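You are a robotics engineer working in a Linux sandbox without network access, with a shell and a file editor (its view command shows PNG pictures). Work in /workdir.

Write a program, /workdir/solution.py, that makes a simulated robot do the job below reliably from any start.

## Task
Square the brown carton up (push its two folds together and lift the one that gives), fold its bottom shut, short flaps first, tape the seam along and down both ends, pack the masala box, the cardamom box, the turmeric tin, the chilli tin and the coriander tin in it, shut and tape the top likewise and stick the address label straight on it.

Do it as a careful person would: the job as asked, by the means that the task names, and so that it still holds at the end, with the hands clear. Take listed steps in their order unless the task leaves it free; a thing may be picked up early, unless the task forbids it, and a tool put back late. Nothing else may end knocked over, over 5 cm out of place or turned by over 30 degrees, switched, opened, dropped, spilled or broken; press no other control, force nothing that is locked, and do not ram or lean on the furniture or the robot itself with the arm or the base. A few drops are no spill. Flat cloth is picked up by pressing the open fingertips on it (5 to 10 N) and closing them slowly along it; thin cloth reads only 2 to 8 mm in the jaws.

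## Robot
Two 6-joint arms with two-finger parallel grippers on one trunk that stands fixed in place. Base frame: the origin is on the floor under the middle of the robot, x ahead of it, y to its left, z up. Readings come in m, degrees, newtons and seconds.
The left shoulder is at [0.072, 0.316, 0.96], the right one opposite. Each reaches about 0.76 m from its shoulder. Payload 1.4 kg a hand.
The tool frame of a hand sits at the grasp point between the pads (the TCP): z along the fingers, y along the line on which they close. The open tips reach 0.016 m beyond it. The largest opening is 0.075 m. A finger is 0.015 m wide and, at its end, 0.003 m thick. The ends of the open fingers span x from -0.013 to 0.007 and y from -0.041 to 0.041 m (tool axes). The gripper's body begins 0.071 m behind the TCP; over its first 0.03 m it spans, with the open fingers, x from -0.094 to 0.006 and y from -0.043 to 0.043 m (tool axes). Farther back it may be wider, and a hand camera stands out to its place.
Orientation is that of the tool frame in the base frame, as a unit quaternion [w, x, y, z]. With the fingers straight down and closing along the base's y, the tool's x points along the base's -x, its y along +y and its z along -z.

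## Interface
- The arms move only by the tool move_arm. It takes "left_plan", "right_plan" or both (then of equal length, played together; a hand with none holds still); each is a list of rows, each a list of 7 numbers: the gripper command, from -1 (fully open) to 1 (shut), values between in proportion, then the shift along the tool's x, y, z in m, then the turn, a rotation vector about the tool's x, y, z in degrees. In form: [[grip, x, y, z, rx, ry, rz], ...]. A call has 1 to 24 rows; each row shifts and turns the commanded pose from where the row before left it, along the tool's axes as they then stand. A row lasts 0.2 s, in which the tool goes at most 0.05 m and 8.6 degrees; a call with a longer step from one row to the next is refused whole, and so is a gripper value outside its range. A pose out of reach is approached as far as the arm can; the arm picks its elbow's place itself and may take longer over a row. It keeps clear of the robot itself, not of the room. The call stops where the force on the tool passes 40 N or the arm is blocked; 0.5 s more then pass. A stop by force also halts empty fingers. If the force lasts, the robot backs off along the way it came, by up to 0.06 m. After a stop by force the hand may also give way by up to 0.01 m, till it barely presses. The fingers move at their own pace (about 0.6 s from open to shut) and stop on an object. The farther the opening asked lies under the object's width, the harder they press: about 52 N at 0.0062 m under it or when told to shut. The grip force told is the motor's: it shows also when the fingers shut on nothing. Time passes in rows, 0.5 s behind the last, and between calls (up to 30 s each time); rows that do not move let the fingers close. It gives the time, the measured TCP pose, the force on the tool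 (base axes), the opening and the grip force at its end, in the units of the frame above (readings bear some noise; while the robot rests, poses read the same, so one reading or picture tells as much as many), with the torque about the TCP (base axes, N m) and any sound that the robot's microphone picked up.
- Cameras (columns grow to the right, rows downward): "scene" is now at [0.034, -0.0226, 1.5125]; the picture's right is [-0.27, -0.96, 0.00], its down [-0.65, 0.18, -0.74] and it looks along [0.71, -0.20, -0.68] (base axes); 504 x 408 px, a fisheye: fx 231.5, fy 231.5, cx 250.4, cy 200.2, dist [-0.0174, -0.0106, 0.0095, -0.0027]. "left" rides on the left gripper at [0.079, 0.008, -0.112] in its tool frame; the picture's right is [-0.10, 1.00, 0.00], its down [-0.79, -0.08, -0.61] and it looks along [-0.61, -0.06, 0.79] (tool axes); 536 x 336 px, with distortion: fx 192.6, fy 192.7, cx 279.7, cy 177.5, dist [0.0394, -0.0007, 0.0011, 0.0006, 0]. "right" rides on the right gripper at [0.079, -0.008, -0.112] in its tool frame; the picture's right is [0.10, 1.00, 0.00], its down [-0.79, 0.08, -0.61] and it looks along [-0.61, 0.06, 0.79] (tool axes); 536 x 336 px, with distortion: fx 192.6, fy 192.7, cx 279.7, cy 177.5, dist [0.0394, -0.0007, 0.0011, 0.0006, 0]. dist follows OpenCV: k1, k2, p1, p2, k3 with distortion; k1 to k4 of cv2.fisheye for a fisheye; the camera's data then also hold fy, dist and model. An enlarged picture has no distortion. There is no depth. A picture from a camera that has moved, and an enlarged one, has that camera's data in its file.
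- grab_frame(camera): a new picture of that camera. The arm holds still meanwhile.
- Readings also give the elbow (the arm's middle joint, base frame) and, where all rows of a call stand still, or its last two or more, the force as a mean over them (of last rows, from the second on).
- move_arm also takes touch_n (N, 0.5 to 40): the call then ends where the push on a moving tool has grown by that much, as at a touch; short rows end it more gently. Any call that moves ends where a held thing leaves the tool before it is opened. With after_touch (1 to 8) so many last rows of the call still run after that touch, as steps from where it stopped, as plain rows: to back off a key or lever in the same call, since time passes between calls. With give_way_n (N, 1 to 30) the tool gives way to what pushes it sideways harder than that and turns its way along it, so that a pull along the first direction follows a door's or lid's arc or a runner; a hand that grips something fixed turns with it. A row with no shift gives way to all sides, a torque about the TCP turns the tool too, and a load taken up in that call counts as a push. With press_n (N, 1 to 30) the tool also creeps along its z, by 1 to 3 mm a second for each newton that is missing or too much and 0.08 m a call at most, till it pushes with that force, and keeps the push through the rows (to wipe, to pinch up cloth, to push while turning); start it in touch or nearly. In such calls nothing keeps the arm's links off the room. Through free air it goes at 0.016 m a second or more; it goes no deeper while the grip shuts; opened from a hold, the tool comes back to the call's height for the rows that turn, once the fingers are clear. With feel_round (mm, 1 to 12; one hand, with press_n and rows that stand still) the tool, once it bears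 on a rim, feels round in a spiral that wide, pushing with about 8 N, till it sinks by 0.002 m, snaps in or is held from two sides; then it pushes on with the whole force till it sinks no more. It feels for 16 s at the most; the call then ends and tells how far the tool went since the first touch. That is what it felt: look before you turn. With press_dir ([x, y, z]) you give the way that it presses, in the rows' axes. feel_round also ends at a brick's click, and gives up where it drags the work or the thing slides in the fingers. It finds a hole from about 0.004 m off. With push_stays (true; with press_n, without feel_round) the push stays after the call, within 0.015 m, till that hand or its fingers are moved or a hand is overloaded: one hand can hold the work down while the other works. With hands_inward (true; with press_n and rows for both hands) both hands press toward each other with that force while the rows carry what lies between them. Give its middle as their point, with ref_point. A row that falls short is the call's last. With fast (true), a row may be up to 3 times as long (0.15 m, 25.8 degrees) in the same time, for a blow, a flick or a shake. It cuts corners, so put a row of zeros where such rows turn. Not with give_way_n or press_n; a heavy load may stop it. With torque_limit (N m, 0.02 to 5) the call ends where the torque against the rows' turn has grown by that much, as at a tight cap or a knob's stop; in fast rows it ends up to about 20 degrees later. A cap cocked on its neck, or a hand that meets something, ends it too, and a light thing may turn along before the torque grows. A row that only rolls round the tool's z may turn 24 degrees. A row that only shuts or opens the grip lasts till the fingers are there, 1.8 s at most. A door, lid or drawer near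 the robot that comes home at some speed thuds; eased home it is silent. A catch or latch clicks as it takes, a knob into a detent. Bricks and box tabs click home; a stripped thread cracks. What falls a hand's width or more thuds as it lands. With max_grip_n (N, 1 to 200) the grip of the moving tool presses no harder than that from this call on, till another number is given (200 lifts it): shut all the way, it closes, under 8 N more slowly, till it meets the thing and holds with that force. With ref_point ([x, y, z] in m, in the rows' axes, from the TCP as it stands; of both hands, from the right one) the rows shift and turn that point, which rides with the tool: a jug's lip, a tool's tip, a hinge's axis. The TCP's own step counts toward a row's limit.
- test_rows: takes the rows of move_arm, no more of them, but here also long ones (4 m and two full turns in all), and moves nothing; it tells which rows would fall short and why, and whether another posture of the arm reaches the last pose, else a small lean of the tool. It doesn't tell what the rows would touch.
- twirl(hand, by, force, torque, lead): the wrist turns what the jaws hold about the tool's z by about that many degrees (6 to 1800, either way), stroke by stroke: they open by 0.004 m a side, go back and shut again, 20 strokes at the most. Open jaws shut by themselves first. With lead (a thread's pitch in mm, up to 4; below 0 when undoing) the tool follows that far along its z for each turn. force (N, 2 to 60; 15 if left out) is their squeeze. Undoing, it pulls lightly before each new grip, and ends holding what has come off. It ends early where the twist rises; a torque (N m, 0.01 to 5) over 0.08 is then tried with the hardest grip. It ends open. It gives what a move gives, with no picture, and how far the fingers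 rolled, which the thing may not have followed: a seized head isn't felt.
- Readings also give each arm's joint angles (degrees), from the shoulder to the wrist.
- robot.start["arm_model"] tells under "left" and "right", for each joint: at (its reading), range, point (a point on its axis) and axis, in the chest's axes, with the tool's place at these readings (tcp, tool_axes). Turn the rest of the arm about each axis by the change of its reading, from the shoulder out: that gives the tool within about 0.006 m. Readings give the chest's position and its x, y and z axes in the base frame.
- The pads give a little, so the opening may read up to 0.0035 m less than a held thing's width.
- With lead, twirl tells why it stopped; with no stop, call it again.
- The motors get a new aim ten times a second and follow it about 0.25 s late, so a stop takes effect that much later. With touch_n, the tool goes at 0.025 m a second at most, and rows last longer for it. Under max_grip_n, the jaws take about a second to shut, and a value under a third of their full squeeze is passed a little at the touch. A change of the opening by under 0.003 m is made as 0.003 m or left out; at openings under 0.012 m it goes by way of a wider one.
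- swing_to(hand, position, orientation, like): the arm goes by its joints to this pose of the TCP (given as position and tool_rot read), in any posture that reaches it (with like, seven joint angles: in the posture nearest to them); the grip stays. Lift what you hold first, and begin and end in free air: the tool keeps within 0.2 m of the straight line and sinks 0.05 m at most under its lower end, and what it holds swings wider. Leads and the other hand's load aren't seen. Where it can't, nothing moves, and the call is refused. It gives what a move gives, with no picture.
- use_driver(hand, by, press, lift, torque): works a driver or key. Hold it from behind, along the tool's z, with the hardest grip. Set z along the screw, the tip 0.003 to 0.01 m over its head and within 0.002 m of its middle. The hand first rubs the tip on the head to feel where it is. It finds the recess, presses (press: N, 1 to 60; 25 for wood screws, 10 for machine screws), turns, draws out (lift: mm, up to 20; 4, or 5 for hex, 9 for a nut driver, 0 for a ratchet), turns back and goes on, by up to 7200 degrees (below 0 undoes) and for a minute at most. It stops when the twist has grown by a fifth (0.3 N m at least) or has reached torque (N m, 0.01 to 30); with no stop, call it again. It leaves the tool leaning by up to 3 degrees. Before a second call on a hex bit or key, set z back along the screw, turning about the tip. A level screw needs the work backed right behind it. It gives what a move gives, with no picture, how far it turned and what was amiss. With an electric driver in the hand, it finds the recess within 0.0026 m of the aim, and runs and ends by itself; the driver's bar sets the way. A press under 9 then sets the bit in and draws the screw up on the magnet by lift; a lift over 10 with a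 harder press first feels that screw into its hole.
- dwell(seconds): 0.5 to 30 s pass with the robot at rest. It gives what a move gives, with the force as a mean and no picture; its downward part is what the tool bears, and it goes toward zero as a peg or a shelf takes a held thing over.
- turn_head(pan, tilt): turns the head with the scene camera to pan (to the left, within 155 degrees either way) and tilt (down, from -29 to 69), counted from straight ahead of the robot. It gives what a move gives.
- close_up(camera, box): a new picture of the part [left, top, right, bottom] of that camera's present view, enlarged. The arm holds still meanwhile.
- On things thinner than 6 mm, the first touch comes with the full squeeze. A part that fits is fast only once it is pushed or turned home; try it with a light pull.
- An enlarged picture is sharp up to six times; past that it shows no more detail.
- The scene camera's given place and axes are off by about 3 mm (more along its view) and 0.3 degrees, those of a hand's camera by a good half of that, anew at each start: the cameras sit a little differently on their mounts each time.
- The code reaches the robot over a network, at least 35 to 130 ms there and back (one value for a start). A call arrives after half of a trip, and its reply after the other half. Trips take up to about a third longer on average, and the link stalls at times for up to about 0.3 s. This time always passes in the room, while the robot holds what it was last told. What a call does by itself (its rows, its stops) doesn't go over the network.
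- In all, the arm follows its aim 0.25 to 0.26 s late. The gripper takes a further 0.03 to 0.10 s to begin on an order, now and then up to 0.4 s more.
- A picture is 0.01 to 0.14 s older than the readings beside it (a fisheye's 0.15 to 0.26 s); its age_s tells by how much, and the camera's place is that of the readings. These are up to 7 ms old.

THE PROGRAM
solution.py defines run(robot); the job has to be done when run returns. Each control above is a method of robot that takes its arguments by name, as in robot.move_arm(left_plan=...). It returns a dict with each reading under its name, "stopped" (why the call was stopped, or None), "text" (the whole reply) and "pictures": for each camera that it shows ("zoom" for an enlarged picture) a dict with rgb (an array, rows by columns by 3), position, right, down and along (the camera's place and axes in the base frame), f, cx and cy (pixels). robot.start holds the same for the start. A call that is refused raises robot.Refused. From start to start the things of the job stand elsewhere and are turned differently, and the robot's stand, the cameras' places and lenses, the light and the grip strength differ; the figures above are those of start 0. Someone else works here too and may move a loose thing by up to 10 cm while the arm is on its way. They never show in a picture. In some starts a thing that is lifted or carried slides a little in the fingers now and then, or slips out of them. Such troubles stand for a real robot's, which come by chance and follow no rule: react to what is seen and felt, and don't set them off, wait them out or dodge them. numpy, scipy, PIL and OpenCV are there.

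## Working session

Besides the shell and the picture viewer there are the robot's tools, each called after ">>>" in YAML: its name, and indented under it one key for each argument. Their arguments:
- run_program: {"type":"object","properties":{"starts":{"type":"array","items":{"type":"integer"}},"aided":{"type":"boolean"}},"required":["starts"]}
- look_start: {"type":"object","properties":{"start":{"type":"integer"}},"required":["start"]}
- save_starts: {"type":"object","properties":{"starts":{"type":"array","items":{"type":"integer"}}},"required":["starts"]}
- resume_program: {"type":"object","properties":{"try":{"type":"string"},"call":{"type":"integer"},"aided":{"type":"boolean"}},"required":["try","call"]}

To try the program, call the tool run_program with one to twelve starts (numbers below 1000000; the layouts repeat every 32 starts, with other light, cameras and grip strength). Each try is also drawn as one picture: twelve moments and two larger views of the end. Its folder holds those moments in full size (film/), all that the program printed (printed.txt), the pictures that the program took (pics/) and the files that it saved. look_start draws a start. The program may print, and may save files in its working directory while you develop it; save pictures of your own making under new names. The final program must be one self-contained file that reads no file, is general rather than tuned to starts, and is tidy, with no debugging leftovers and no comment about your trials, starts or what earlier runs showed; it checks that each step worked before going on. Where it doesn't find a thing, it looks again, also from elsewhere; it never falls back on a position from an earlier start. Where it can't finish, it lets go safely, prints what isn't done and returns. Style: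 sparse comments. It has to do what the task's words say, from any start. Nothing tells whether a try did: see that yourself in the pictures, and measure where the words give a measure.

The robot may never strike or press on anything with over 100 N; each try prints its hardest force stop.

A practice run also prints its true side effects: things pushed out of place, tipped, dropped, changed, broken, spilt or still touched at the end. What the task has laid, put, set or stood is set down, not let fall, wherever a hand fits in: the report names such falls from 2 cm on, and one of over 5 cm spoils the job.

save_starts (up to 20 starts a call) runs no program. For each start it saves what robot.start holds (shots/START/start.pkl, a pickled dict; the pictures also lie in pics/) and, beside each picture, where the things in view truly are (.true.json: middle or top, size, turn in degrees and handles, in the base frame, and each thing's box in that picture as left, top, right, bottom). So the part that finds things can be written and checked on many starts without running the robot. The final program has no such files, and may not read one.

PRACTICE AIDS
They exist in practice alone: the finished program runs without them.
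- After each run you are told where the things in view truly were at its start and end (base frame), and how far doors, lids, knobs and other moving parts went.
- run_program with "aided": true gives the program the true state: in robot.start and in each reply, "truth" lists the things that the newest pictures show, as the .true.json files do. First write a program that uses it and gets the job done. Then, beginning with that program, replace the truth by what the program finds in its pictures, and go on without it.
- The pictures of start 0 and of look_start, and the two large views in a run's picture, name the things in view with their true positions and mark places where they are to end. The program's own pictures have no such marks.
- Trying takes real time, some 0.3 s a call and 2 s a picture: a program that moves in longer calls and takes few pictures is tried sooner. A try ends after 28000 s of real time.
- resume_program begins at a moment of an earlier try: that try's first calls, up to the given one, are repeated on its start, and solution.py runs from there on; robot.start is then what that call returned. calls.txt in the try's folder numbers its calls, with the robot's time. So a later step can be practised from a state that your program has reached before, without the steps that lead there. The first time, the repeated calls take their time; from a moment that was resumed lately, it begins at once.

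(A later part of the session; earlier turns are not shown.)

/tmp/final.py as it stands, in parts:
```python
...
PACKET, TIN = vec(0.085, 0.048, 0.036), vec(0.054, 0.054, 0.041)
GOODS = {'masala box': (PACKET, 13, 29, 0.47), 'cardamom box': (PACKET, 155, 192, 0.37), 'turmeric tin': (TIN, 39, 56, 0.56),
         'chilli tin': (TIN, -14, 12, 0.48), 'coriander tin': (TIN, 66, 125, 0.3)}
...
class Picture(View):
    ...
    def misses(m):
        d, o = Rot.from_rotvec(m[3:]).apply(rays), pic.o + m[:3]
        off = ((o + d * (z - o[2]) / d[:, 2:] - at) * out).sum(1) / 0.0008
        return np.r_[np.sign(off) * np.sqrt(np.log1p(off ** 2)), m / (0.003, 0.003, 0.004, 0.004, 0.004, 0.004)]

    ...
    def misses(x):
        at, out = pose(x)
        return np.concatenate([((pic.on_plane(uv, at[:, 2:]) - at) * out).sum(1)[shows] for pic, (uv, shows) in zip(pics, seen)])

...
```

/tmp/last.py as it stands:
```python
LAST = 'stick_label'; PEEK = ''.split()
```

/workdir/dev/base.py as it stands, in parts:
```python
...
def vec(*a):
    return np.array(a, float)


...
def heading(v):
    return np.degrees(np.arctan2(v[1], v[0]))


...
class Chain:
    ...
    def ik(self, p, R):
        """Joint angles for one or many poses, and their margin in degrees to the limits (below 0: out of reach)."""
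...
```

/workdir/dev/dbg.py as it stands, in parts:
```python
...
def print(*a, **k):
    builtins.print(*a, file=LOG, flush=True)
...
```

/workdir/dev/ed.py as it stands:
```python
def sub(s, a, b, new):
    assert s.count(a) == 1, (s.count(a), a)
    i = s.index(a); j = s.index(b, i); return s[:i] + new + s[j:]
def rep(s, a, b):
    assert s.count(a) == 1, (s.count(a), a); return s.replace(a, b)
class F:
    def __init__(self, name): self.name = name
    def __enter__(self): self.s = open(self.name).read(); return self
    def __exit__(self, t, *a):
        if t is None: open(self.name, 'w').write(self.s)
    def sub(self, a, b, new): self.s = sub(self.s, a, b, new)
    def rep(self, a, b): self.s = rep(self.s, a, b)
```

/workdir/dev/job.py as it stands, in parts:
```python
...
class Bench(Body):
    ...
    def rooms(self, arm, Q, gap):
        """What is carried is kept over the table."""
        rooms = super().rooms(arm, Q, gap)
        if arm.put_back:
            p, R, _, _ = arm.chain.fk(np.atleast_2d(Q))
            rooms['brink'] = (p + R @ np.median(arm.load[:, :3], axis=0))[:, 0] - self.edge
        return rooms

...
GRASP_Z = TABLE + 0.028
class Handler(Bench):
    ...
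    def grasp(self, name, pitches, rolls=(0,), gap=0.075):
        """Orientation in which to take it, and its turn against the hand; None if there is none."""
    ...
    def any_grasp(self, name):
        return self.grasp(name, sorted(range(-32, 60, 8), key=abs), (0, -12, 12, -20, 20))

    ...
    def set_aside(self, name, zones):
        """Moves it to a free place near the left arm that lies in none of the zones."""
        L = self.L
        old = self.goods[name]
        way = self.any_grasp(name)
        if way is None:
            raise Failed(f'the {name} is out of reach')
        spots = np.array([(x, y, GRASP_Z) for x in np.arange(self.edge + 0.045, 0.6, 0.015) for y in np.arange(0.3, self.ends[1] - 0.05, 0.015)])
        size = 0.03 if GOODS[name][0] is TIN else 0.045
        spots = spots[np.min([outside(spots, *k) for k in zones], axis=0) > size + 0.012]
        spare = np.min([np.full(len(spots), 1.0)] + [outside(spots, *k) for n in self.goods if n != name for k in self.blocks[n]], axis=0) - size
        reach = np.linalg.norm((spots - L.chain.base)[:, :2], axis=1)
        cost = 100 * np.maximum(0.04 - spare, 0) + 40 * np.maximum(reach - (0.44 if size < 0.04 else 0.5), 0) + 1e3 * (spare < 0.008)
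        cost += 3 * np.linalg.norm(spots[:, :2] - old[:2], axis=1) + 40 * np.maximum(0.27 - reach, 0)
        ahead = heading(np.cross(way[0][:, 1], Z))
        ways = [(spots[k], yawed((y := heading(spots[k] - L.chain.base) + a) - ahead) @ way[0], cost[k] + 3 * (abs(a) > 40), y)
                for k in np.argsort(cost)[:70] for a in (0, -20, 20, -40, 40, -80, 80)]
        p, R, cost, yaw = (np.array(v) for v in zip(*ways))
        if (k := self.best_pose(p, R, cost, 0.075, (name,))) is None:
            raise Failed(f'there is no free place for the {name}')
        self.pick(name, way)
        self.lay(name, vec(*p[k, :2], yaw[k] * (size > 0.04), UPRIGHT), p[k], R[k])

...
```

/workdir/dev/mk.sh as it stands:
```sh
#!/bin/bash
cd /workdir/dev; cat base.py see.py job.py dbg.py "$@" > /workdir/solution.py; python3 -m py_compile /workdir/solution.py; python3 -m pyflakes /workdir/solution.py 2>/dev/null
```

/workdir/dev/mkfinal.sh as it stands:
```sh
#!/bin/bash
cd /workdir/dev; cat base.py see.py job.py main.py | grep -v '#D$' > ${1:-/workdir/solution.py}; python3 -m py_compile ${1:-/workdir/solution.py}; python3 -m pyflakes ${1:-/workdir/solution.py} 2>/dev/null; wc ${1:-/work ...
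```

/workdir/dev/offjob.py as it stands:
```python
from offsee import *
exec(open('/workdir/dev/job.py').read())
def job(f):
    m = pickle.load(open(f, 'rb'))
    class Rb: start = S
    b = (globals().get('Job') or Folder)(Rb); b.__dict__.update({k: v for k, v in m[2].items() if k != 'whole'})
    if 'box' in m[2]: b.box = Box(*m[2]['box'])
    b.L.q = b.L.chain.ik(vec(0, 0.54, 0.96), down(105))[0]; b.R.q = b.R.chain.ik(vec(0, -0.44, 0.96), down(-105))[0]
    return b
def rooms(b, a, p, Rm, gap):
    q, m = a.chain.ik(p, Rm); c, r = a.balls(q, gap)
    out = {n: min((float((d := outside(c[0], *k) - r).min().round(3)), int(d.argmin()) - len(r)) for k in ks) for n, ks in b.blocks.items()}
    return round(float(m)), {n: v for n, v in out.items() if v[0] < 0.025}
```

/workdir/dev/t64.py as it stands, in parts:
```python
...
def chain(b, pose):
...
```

```bash
cd /workdir; for r in 140_start134 140_start158 142_start136 148_start142 148_start153 150_start190 152_start238 152_start240; do echo "## $r"; grep -v "^   T:\|^seen box\|^slot\|^AGAIN" runs/$r/log.txt | grep -B1 -A3 "meet the robot's body" | sed 's/hand out of reach, approached as far as the arm can//' | cut -c1-130 | head -9; done; grep -n "trunk" dev/base.py dev/job.py | cut -c1-250
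```

```text
## 140_start134
hover masala box 20 1 1 0
   [t=887.2] left : row 4 (row 4: the arm would meet the robot's body; short by 0.012 m and 0.0 degrees)
UPSET pack_one left 
hover masala box 20 3 3 0
   [t=900.5] left : row 4 (row 4: the arm would meet the robot's body; short by 0.014 m and 0.0 degrees)
UPSET pack_one left 
hover masala box 20 3 3 0
   grip l t917 270,517,767 e 1,3,-1 F 0,0,1 gap 46.8
## 140_start158
hover turmeric tin 0 -4 4 0
   [t=121.4] left : row 2 (row 2: the arm would meet the robot's body; short by 0.009 m and 0.0 degrees)
UPSET left 
hover turmeric tin 0 -3 3 0
   [t=140.2] left : row 2 (row 2: the arm would meet the robot's body; short by 0.003 m and 0.0 degrees)
UPSET left 
hover turmeric tin 0 9 9 0
   [t=156.7] left : row 1 (row 1: the arm would meet the robot's body; short by 0.01 m and 0.0 degrees)
UPSET left 
## 142_start136
hover chilli tin 0 -10 13 0
   [t=1301.4] left : row 2 (row 2: the arm would meet the robot's body; short by 0.009 m and 0.0 degrees)
UPSET pack_one left 
seen chilli tin 211,10 0 err 178,-521 -43.0 
   TIGHT route left [ 0.057 -0.033 -0.033] pick
hover chilli tin 0 -12 14 0
   [t=1360.7] left : row 2 (row 2: the arm would meet the robot's body; short by 0.011 m and 0.0 degrees)
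UPSET pack_one left 
seen chilli tin 211,13 0 err 178,-518 -43.0 
## 148_start142
   steered r t874 397,-65,909 e -20,-18,-12 F -9,-11,1 gap 0.0
   [t=891.5] right : row 1 (row 1: the arm would meet the robot's body; short by 0.005 m and 1.0 degrees)
gun hover (array([-0.,  2., -0.]), np.float64(0.9))
   gun r t911 342,-202,769 e 0,0,2 F -2,-2,2 gap 21.8
same grip 0.97
## 148_start153
   [t=1244.5] left : row 2 (row 2: joint 4 at its end (1 is at the shoulder); short by 0.017 m and 2.0 degrees)
   [t=1251.1] right : row 2 (row 2: the arm would meet the robot's body; short by 0.017 m and 2.0 degrees)
   pinch l t1261 448,104,823 e 18,19,-9 F 7,13,2 gap 0.0
   pinch r t1261 381,-50,829 e -19,-22,-20 F -11,-17,7 gap 0.0
   steered l t1263 468,90,824 e 21,21,-9 F 0,12,-1 gap 0.0
## 150_start190
hover turmeric tin 0 -4 4 0
   [t=100.5] left : row 3 (row 3: the arm would meet the robot's body; short by 0.005 m and 0.0 degrees)
UPSET left 
seen cardamom box 477,220 30,0 err 6,3 0.4 
seen coriander tin 604,49 0,0 err 7,2 14.0 
hover turmeric tin 0 -4 4 0
   [t=119.2] left : row 2 (row 2: the arm would meet the robot's body; short by 0.01 m and 0.0 degrees)
UPSET left 
seen chilli tin 464,379 0,0 err 5,6 5.0 
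## 152_start238
   [t=1577.2] left : row 2 (row 2: joint 4 at its end (1 is at the shoulder); short by 0.025 m and 3.0 degrees)
   [t=1583.9] right : row 2 (row 2: the arm would meet the robot's body; short by 0.004 m and 0.0 degrees)
   pinch l t1594 450,105,826 e 21,18,-6 F 5,14,5 gap 0.0
   pinch r t1594 379,-48,832 e -18,-23,-18 F -11,-18,7 gap 0.0
   steered l t1595 472,89,826 e 25,20,-6 F 1,13,1 gap 0.0
## 152_start240
   TIGHT route left [ 0.09  -0.004 -0.004] steer_box
   [t=690.6] right : row 1 (row 1: the arm would meet the robot's body; short by 0.015 m and 2.0 degrees)
   pinch l t704 492,189,906 e 29,2,1 F 15,4,2 gap 0.0
   pinch r t704 332,156,906 e -25,-5,-12 F -15,-8,3 gap 0.0
   steered l t709 483,86,896 e 25,8,-15 F 12,8,-2 gap 0.0
--
   steered r t862 389,-62,912 e -27,-15,-10 F -10,-9,1 gap 0.0
   [t=874.9] right : row 2 (row 2: the arm would meet the robot's body; short by 0.014 m and 2.0 degrees)
gun hover (array([3., 2., 1.]), np.float64(0.2))
dev/base.py:16:FIXTURES = ('other arm', 'upper arm', 'trunk', 'table', 'wall', 'card', 'unseen')
dev/base.py:229:                       'trunk': [(vec(-0.03, 0, 1.1), np.eye(3), vec(0.1, 0.12, 1.0)), (vec(0.04, 0, 0.875), np.eye(3), vec(0.244, 0.836, 0.04))]}
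dev/base.py:357:            if self.rooms(a, goal, gap)['trunk'][0] < -0.008:
```

```bash
cd /workdir/dev; cat > t107.py <<'EOF'
from t28 import *
import sys
def show(d, name, pitch, mark='spread_flaps'):
    b = job(glob.glob(f'/workdir/runs/{d}/mark_*_{mark}.pkl')[0]); b.misses=[]
    pose=b.goods[name]; p=vec(*pose[:2],GRASP_Z)
    if len(pose)==3: b.goods={k:vec(*v,0) for k,v in b.goods.items()}
    for k in range(3):
        way=b.grasp(name, sorted(range(0,pitch+11,4), key=lambda a: abs(a-pitch))) if pitch else b.any_grasp(name)
        if way is None: print(d,None); break
        q=b.L.chain.ik(p,way[0])[0]
        print(d,name,pose.round(3),way[1],round(heading(way[0][:,1])),{k:round(float(v[0]),3) for k,v in b.rooms(b.L,q,0.075).items() if v[0]<0.05})
        b.misses.append((p,way[0]))
show('159_start518','masala box',22); show('158_start469','cardamom box',22); show('140_start134','masala box',22); show('159_start550','masala box',22)
show('150_start190','turmeric tin',0,'survey')
print()
for d in sorted(glob.glob('/workdir/runs/15[0-9]_start*')):
    m=glob.glob(d+'/mark_*_spread_flaps.pkl')
    if not m: continue
    b=job(m[0]); b.misses=[]
    for name in list(GOODS):
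        pitch=22 if 'box' in name else 3
        pose=b.goods[name]; p=vec(*pose[:2],GRASP_Z)
        if np.linalg.norm(pose[:2]-(0.16,0.38))<0.2:
          way=b.grasp(name, sorted(range(0,pitch+11,4), key=lambda a: abs(a-pitch)))
          if way is not None:
            r=b.rooms(b.L,b.L.chain.ik(p,way[0])[0],0.075)['trunk'][0]
            if r<0.035: print(d[14:],name,pose.round(3),way[1],round(r,3))
        del b.blocks[name]
EOF
timeout 560 python3 t107.py
```

```text
159_start518 masala box [ 0.268  0.495 45.853  0.   ] 12 136 {'table': 0.013, 'trunk': 0.015, 'coriander tin': 0.037, 'masala box': 0.013}
159_start518 masala box [ 0.268  0.495 45.853  0.   ] 32 147 {'table': 0.013, 'trunk': 0.021, 'coriander tin': 0.047, 'masala box': 0.01}
159_start518 masala box [ 0.268  0.495 45.853  0.   ] 16 114 {'table': 0.013, 'trunk': 0.013, 'coriander tin': 0.041, 'masala box': 0.004}
158_start469 cardamom box [ 0.279  0.48  39.994  0.   ] 16 130 {'table': 0.013, 'trunk': 0.013, 'coriander tin': 0.05, 'cardamom box': 0.013}
158_start469 cardamom box [ 0.279  0.48  39.994  0.   ] 20 152 {'table': 0.013, 'trunk': 0.043, 'cardamom box': 0.005, 'turmeric tin': 0.045}
158_start469 cardamom box [ 0.279  0.48  39.994  0.   ] 16 130 {'table': 0.013, 'trunk': 0.013, 'coriander tin': 0.05, 'cardamom box': 0.013}
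140_start134 masala box [ 0.268  0.51  47.778] 16 138 {'table': 0.013, 'trunk': 0.014, 'turmeric tin': 0.044, 'coriander tin': 0.04, 'masala box': 0.013}
140_start134 masala box [ 0.268  0.51  47.778] 20 116 {'table': 0.013, 'trunk': 0.022, 'turmeric tin': 0.045, 'coriander tin': 0.044, 'masala box': 0.004}
140_start134 masala box [ 0.268  0.51  47.778] 20 160 {'table': 0.013, 'trunk': 0.046, 'coriander tin': 0.048, 'masala box': 0.005}
159_start550 masala box [ 0.253  0.51  50.353  0.   ] 8 140 {'table': 0.013, 'trunk': 0.015, 'turmeric tin': 0.042, 'masala box': 0.013}
159_start550 masala box [ 0.253  0.51  50.353  0.   ] 28 151 {'table': 0.013, 'trunk': 0.013, 'turmeric tin': 0.038, 'masala box': 0.01}
159_start550 masala box [ 0.253  0.51  50.353  0.   ] 20 118 {'table': 0.013, 'trunk': 0.017, 'turmeric tin': 0.041, 'masala box': 0.004}
150_start190 turmeric tin [0.208 0.278 0.    0.   ] -24 97 {'table': 0.012, 'trunk': 0.012, 'masala box': 0.015, 'turmeric tin': 0.012}
150_start190 turmeric tin [0.208 0.278 0.    0.   ] -24 37 {'table': 0.012, 'trunk': 0.019, 'masala box': 0.013, 'turmeric tin': 0.011}
150_start190 turmeric tin [0.208 0.278 0.    0.   ] -16 142 {'table': 0.012, 'trunk': 0.006, 'masala box': 0.013, 'turmeric tin': 0.011}

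150_start154 chilli tin [0.261 0.3   0.    0.   ] 4 0.018
150_start161 cardamom box [ 0.317  0.458 21.875  0.   ] 20 0.027
150_start164 cardamom box [ 0.293  0.495 37.415  0.   ] 20 0.019
151_start169 turmeric tin [0.226 0.34  0.    0.   ] 0 0.007
151_start169 coriander tin [0.252 0.47  0.    0.   ] 4 0.022
151_start171 coriander tin [0.278 0.495 0.    0.   ] 4 0.034
151_start175 turmeric tin [0.299 0.349 0.    0.   ] 4 0.031
151_start198 masala box [ 0.268  0.51  48.037  0.   ] 16 0.014
151_start202 chilli tin [0.287 0.411 0.    0.   ] 4 0.027
151_start222 turmeric tin [0.268 0.48  0.    0.   ] 4 0.02
152_start233 turmeric tin [0.226 0.341 0.    0.   ] 0 0.007
152_start233 coriander tin [0.252 0.471 0.    0.   ] 4 0.023
152_start234 chilli tin [0.288 0.412 0.    0.   ] 4 0.028
152_start235 coriander tin [0.278 0.495 0.    0.   ] 4 0.034
152_start239 turmeric tin [0.3   0.347 0.    0.   ] 4 0.032
153_start244 chilli tin [0.295 0.36  0.    0.   ] 4 0.028
153_start245 cardamom box [ 0.29   0.48  38.283  0.   ] 20 0.016
153_start247 turmeric tin [0.268 0.495 0.    0.   ] 4 0.026
153_start247 chilli tin [0.291 0.401 0.    0.   ] 4 0.029
153_start248 chilli tin [0.253 0.51  0.    0.   ] 4 0.022
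153_start250 chilli tin [0.263 0.3   0.    0.   ] 4 0.019
153_start252 turmeric tin [0.269 0.366 0.    0.   ] 4 0.013
155_start408 chilli tin [0.253 0.51  0.    0.   ] 4 0.022
155_start410 chilli tin [0.262 0.3   0.    0.   ] 4 0.018
155_start412 turmeric tin [0.269 0.365 0.    0.   ] 4 0.013
155_start413 turmeric tin [0.254 0.467 0.    0.   ] 4 0.023
155_start414 turmeric tin [0.268 0.48  0.    0.   ] 4 0.02
155_start417 cardamom box [ 0.317  0.46  22.375  0.   ] 20 0.027
158_start420 cardamom box [ 0.293  0.495 37.725  0.   ] 20 0.019
158_start422 masala box [ 0.283  0.51  45.669  0.   ] 20 0.02
158_start423 chilli tin [0.303 0.338 0.    0.   ] 4 0.035
158_start425 turmeric tin [0.227 0.341 0.    0.   ] 0 0.008
158_start425 coriander tin [0.253 0.472 0.    0.   ] 4 0.024
158_start426 chilli tin [0.287 0.41  0.    0.   ] 4 0.026
158_start427 coriander tin [0.278 0.495 0.    0.   ] 4 0.034
158_start445 turmeric tin [0.252 0.466 0.    0.   ] 4 0.021
158_start446 masala box [ 0.328  0.39  18.156  0.   ] 20 0.035
158_start446 turmeric tin [0.268 0.48  0.    0.   ] 4 0.02
158_start469 cardamom box [ 0.279  0.48  39.994  0.   ] 16 0.013
159_start518 masala box [ 0.268  0.495 45.853  0.   ] 12 0.015
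159_start522 chilli tin [0.288 0.41  0.    0.   ] 4 0.027
159_start550 masala box [ 0.253  0.51  50.353  0.   ] 8 0.015
159_start554 chilli tin [0.289 0.411 0.    0.   ] 4 0.028
159_start586 chilli tin [0.288 0.41  0.    0.   ] 4 0.027
159_start618 chilli tin [0.287 0.412 0.    0.   ] 4 0.027
```

```bash
cd /workdir/dev; python3 - <<'EOF'
from ed import *
with F('job.py') as f:
    f.rep('''        size = 0.03 if GOODS[name][0] is TIN else 0.045
''','''        size, nearest, farthest = (0.03, 0.27, 0.44) if GOODS[name][0] is TIN else (0.045, 0.315, 0.5)
''')
    f.rep("np.maximum(reach - (0.44 if size < 0.04 else 0.5), 0)","np.maximum(reach - farthest, 0)")
    f.rep("np.maximum(0.27 - reach, 0)","np.maximum(nearest - reach, 0)")
EOF
sed -n 372,400p /workdir/runs/158_start423/calls.txt | cut -c1-140; cat e1.py | head -70; cat upto
```

```text
372 844.6 s move_arm
373 844.7 s close_up
374 846.2 s move_arm
375 846.3 s close_up
376 851.3 s move_arm
377 852.3 s move_arm
378 852.4 s grab_frame
379 855.4 s move_arm
380 857.9 s move_arm
381 858.9 s move_arm
382 863.0 s move_arm
383 864.1 s move_arm
384 869.0 s move_arm
385 869.2 s close_up
386 869.9 s close_up
387 870.2 s close_up
388 870.5 s close_up
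389 870.9 s close_up
390 875.5 s move_arm
391 876.8 s move_arm
392 876.9 s grab_frame
393 881.4 s move_arm
394 886.0 s move_arm
395 887.2 s move_arm
396 887.4 s grab_frame
397 892.1 s move_arm
398 892.2 s close_up
399 892.5 s close_up
400 892.8 s close_up
ALL = ['survey', 'square', 'park_gun', 'stand_tube', 'crease_flaps', 'shut_short', 'shut_bottom', 'tape_seam', 'turn_over', 'spread_flaps', 'pack', 'shut_top', 'tape_seam2', 'return_gun', 'turn_box', 'stick_label']
def run(robot):
    stages(Job(robot), ALL, LAST)
#!/bin/bash
# usage: upto STAGE [tags to look at]
cd /workdir/dev; echo "LAST = '$1'; PEEK = '$2'.split()" > /tmp/last.py; ./mk.sh e1.py /tmp/last.py
```

```bash
cd /workdir/dev; echo "LAST='pack'; PEEK=[]; MARK='/workdir/runs/158_start423/mark_374_spread_flaps.pkl'" > /tmp/last.py; ./mk.sh e1.py /tmp/last.py
```

```text
(no output)
```

>>> resume_program:
  try: "158_start423"
  call: 384
  aided: true

```text
start 423: the program ran to its end; ended at 1068 s after 112 calls; force stops 0; side effects: none; picture: runs/160_start423/film.png
truly, at the start (base frame, m): brown carton middle [0.415, 0.075, 0.742], turned -90.0 degrees; masala box middle [0.546, 0.409, 0.758], turned -145.0 degrees; brown carton inside top [0.37, 0.075, 0.818], turned -90.0 degrees; cardamom box middle [0.598, 0.136, 0.758], turned -42.0 degrees; turmeric tin middle [0.441, 0.463, 0.76], turned 123.0 degrees; chilli tin middle [0.305, 0.339, 0.76], turned 51.0 degrees; coriander tin middle [0.448, 0.237, 0.76], turned -94.0 degrees; address label middle [0.405, -0.43, 0.815], turned -90.0 degrees; brown carton back bottom flap middle [0.326, -0.075, 0.751], turned to 0.0 degrees (shut 90.0, open 0.0); brown carton left bottom flap middle [0.33, 0.11, 0.748],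 turned to 0.0 degrees (shut 90.0, open 0.0); brown carton front bottom flap middle [0.326, 0.075, 0.742], turned to 0.0 degrees (shut 90.0, open 0.0); brown carton back wall middle [0.415, -0.075, 0.751], turned to 178.0 degrees (shut 90.0, open 0.0); brown carton left wall middle [0.415, 0.11, 0.748], turned to 2.0 degrees (shut 90.0, open 0.0); brown carton left top flap middle [0.5, 0.11, 0.748], turned to 0.0 degrees (shut 90.0, open 0.0); brown carton back top flap middle [0.504, -0.075, 0.751], turned to 0.0 degrees (shut 90.0, open 0.0); brown carton front top flap middle [0.504, 0.075, 0.742], turned to 0.0 degrees (shut 90.0, open 0.0)
truly, at the end (base frame, m): brown carton middle [0.479, 0.072, 0.792], turned -32.0 degrees; masala box middle [0.465, -0.042, 0.765], turned 147.0 degrees; brown carton inside top [0.439, 0.007, 0.748], turned -32.0 degrees; cardamom box middle [0.507, 0.008, 0.765], turned -29.0 degrees; turmeric tin middle [0.352, 0.013, 0.768], turned 76.0 degrees; chilli tin middle [0.388, 0.077, 0.768], turned 18.0 degrees; coriander tin middle [0.414, 0.02, 0.767], turned -117.0 degrees; address label middle [0.405, -0.43, 0.815], turned -90.0 degrees
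truly, parts that move: brown carton back bottom flap turns from 90 (shut) to 0 (open) degrees: 0 at the start, -21.4 to 90.5 on the way, 90.3 at the end; brown carton left bottom flap turns from 90 (shut) to 0 (open) degrees: 0 at the start, -0.1 to 172 on the way, 90 at the end; brown carton front bottom flap turns from 90 (shut) to 0 (open) degrees: 0 at the start, -4.4 to 90.5 on the way, 90.3 at the end; brown carton back wall turns from 90 (shut) to 0 (open) degrees: 178 at the start, 45 to 178 on the way, 92.6 at the end; brown carton left wall turns from 90 (shut) to 0 (open) degrees: 2 at the start, 2 to 135 on the way, 87.4 at the end; brown carton left top flap turns from 90 (shut) to 0 (open) degrees: 0 at the start, -75.5 to 0.4 on the way, -36.7 at the end; brown carton back top flap turns from 90 (shut) to 0 (open) degrees: 0 at the start, -82.6 to 5.4 on the way, -42 at the end; brown carton front top flap turns from 90 (shut) to 0 (open) degrees: 0 at the start, -81 to 4.1 on the way, -40 at the end
```

```bash
cd /workdir/dev; ./mkfinal.sh; wc -l ../solution.py; grep -n "#\|truth\|open(\|pickle\|DEBUG\|print(" ../solution.py | cut -c1-160; python3 -m pyflakes ../solution.py 2>&1 | head; cp ../solution.py old/final_v2.py
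```

```text
  2704  17683 135184 /workdir/solution.py
2704 ../solution.py
2259:    def see_open(self, flaps):
2264:        self.see_open((-38, -38, -38, -38))
2532:        self.see_open(np.maximum(self.flaps, -38))
2701:            print(f'Stopped: {trouble}. Not done: {", ".join(name for name, _ in steps)}.')
2704:    print('The carton is packed, taped and labelled.')
python3.13: No module named pyflakes
```

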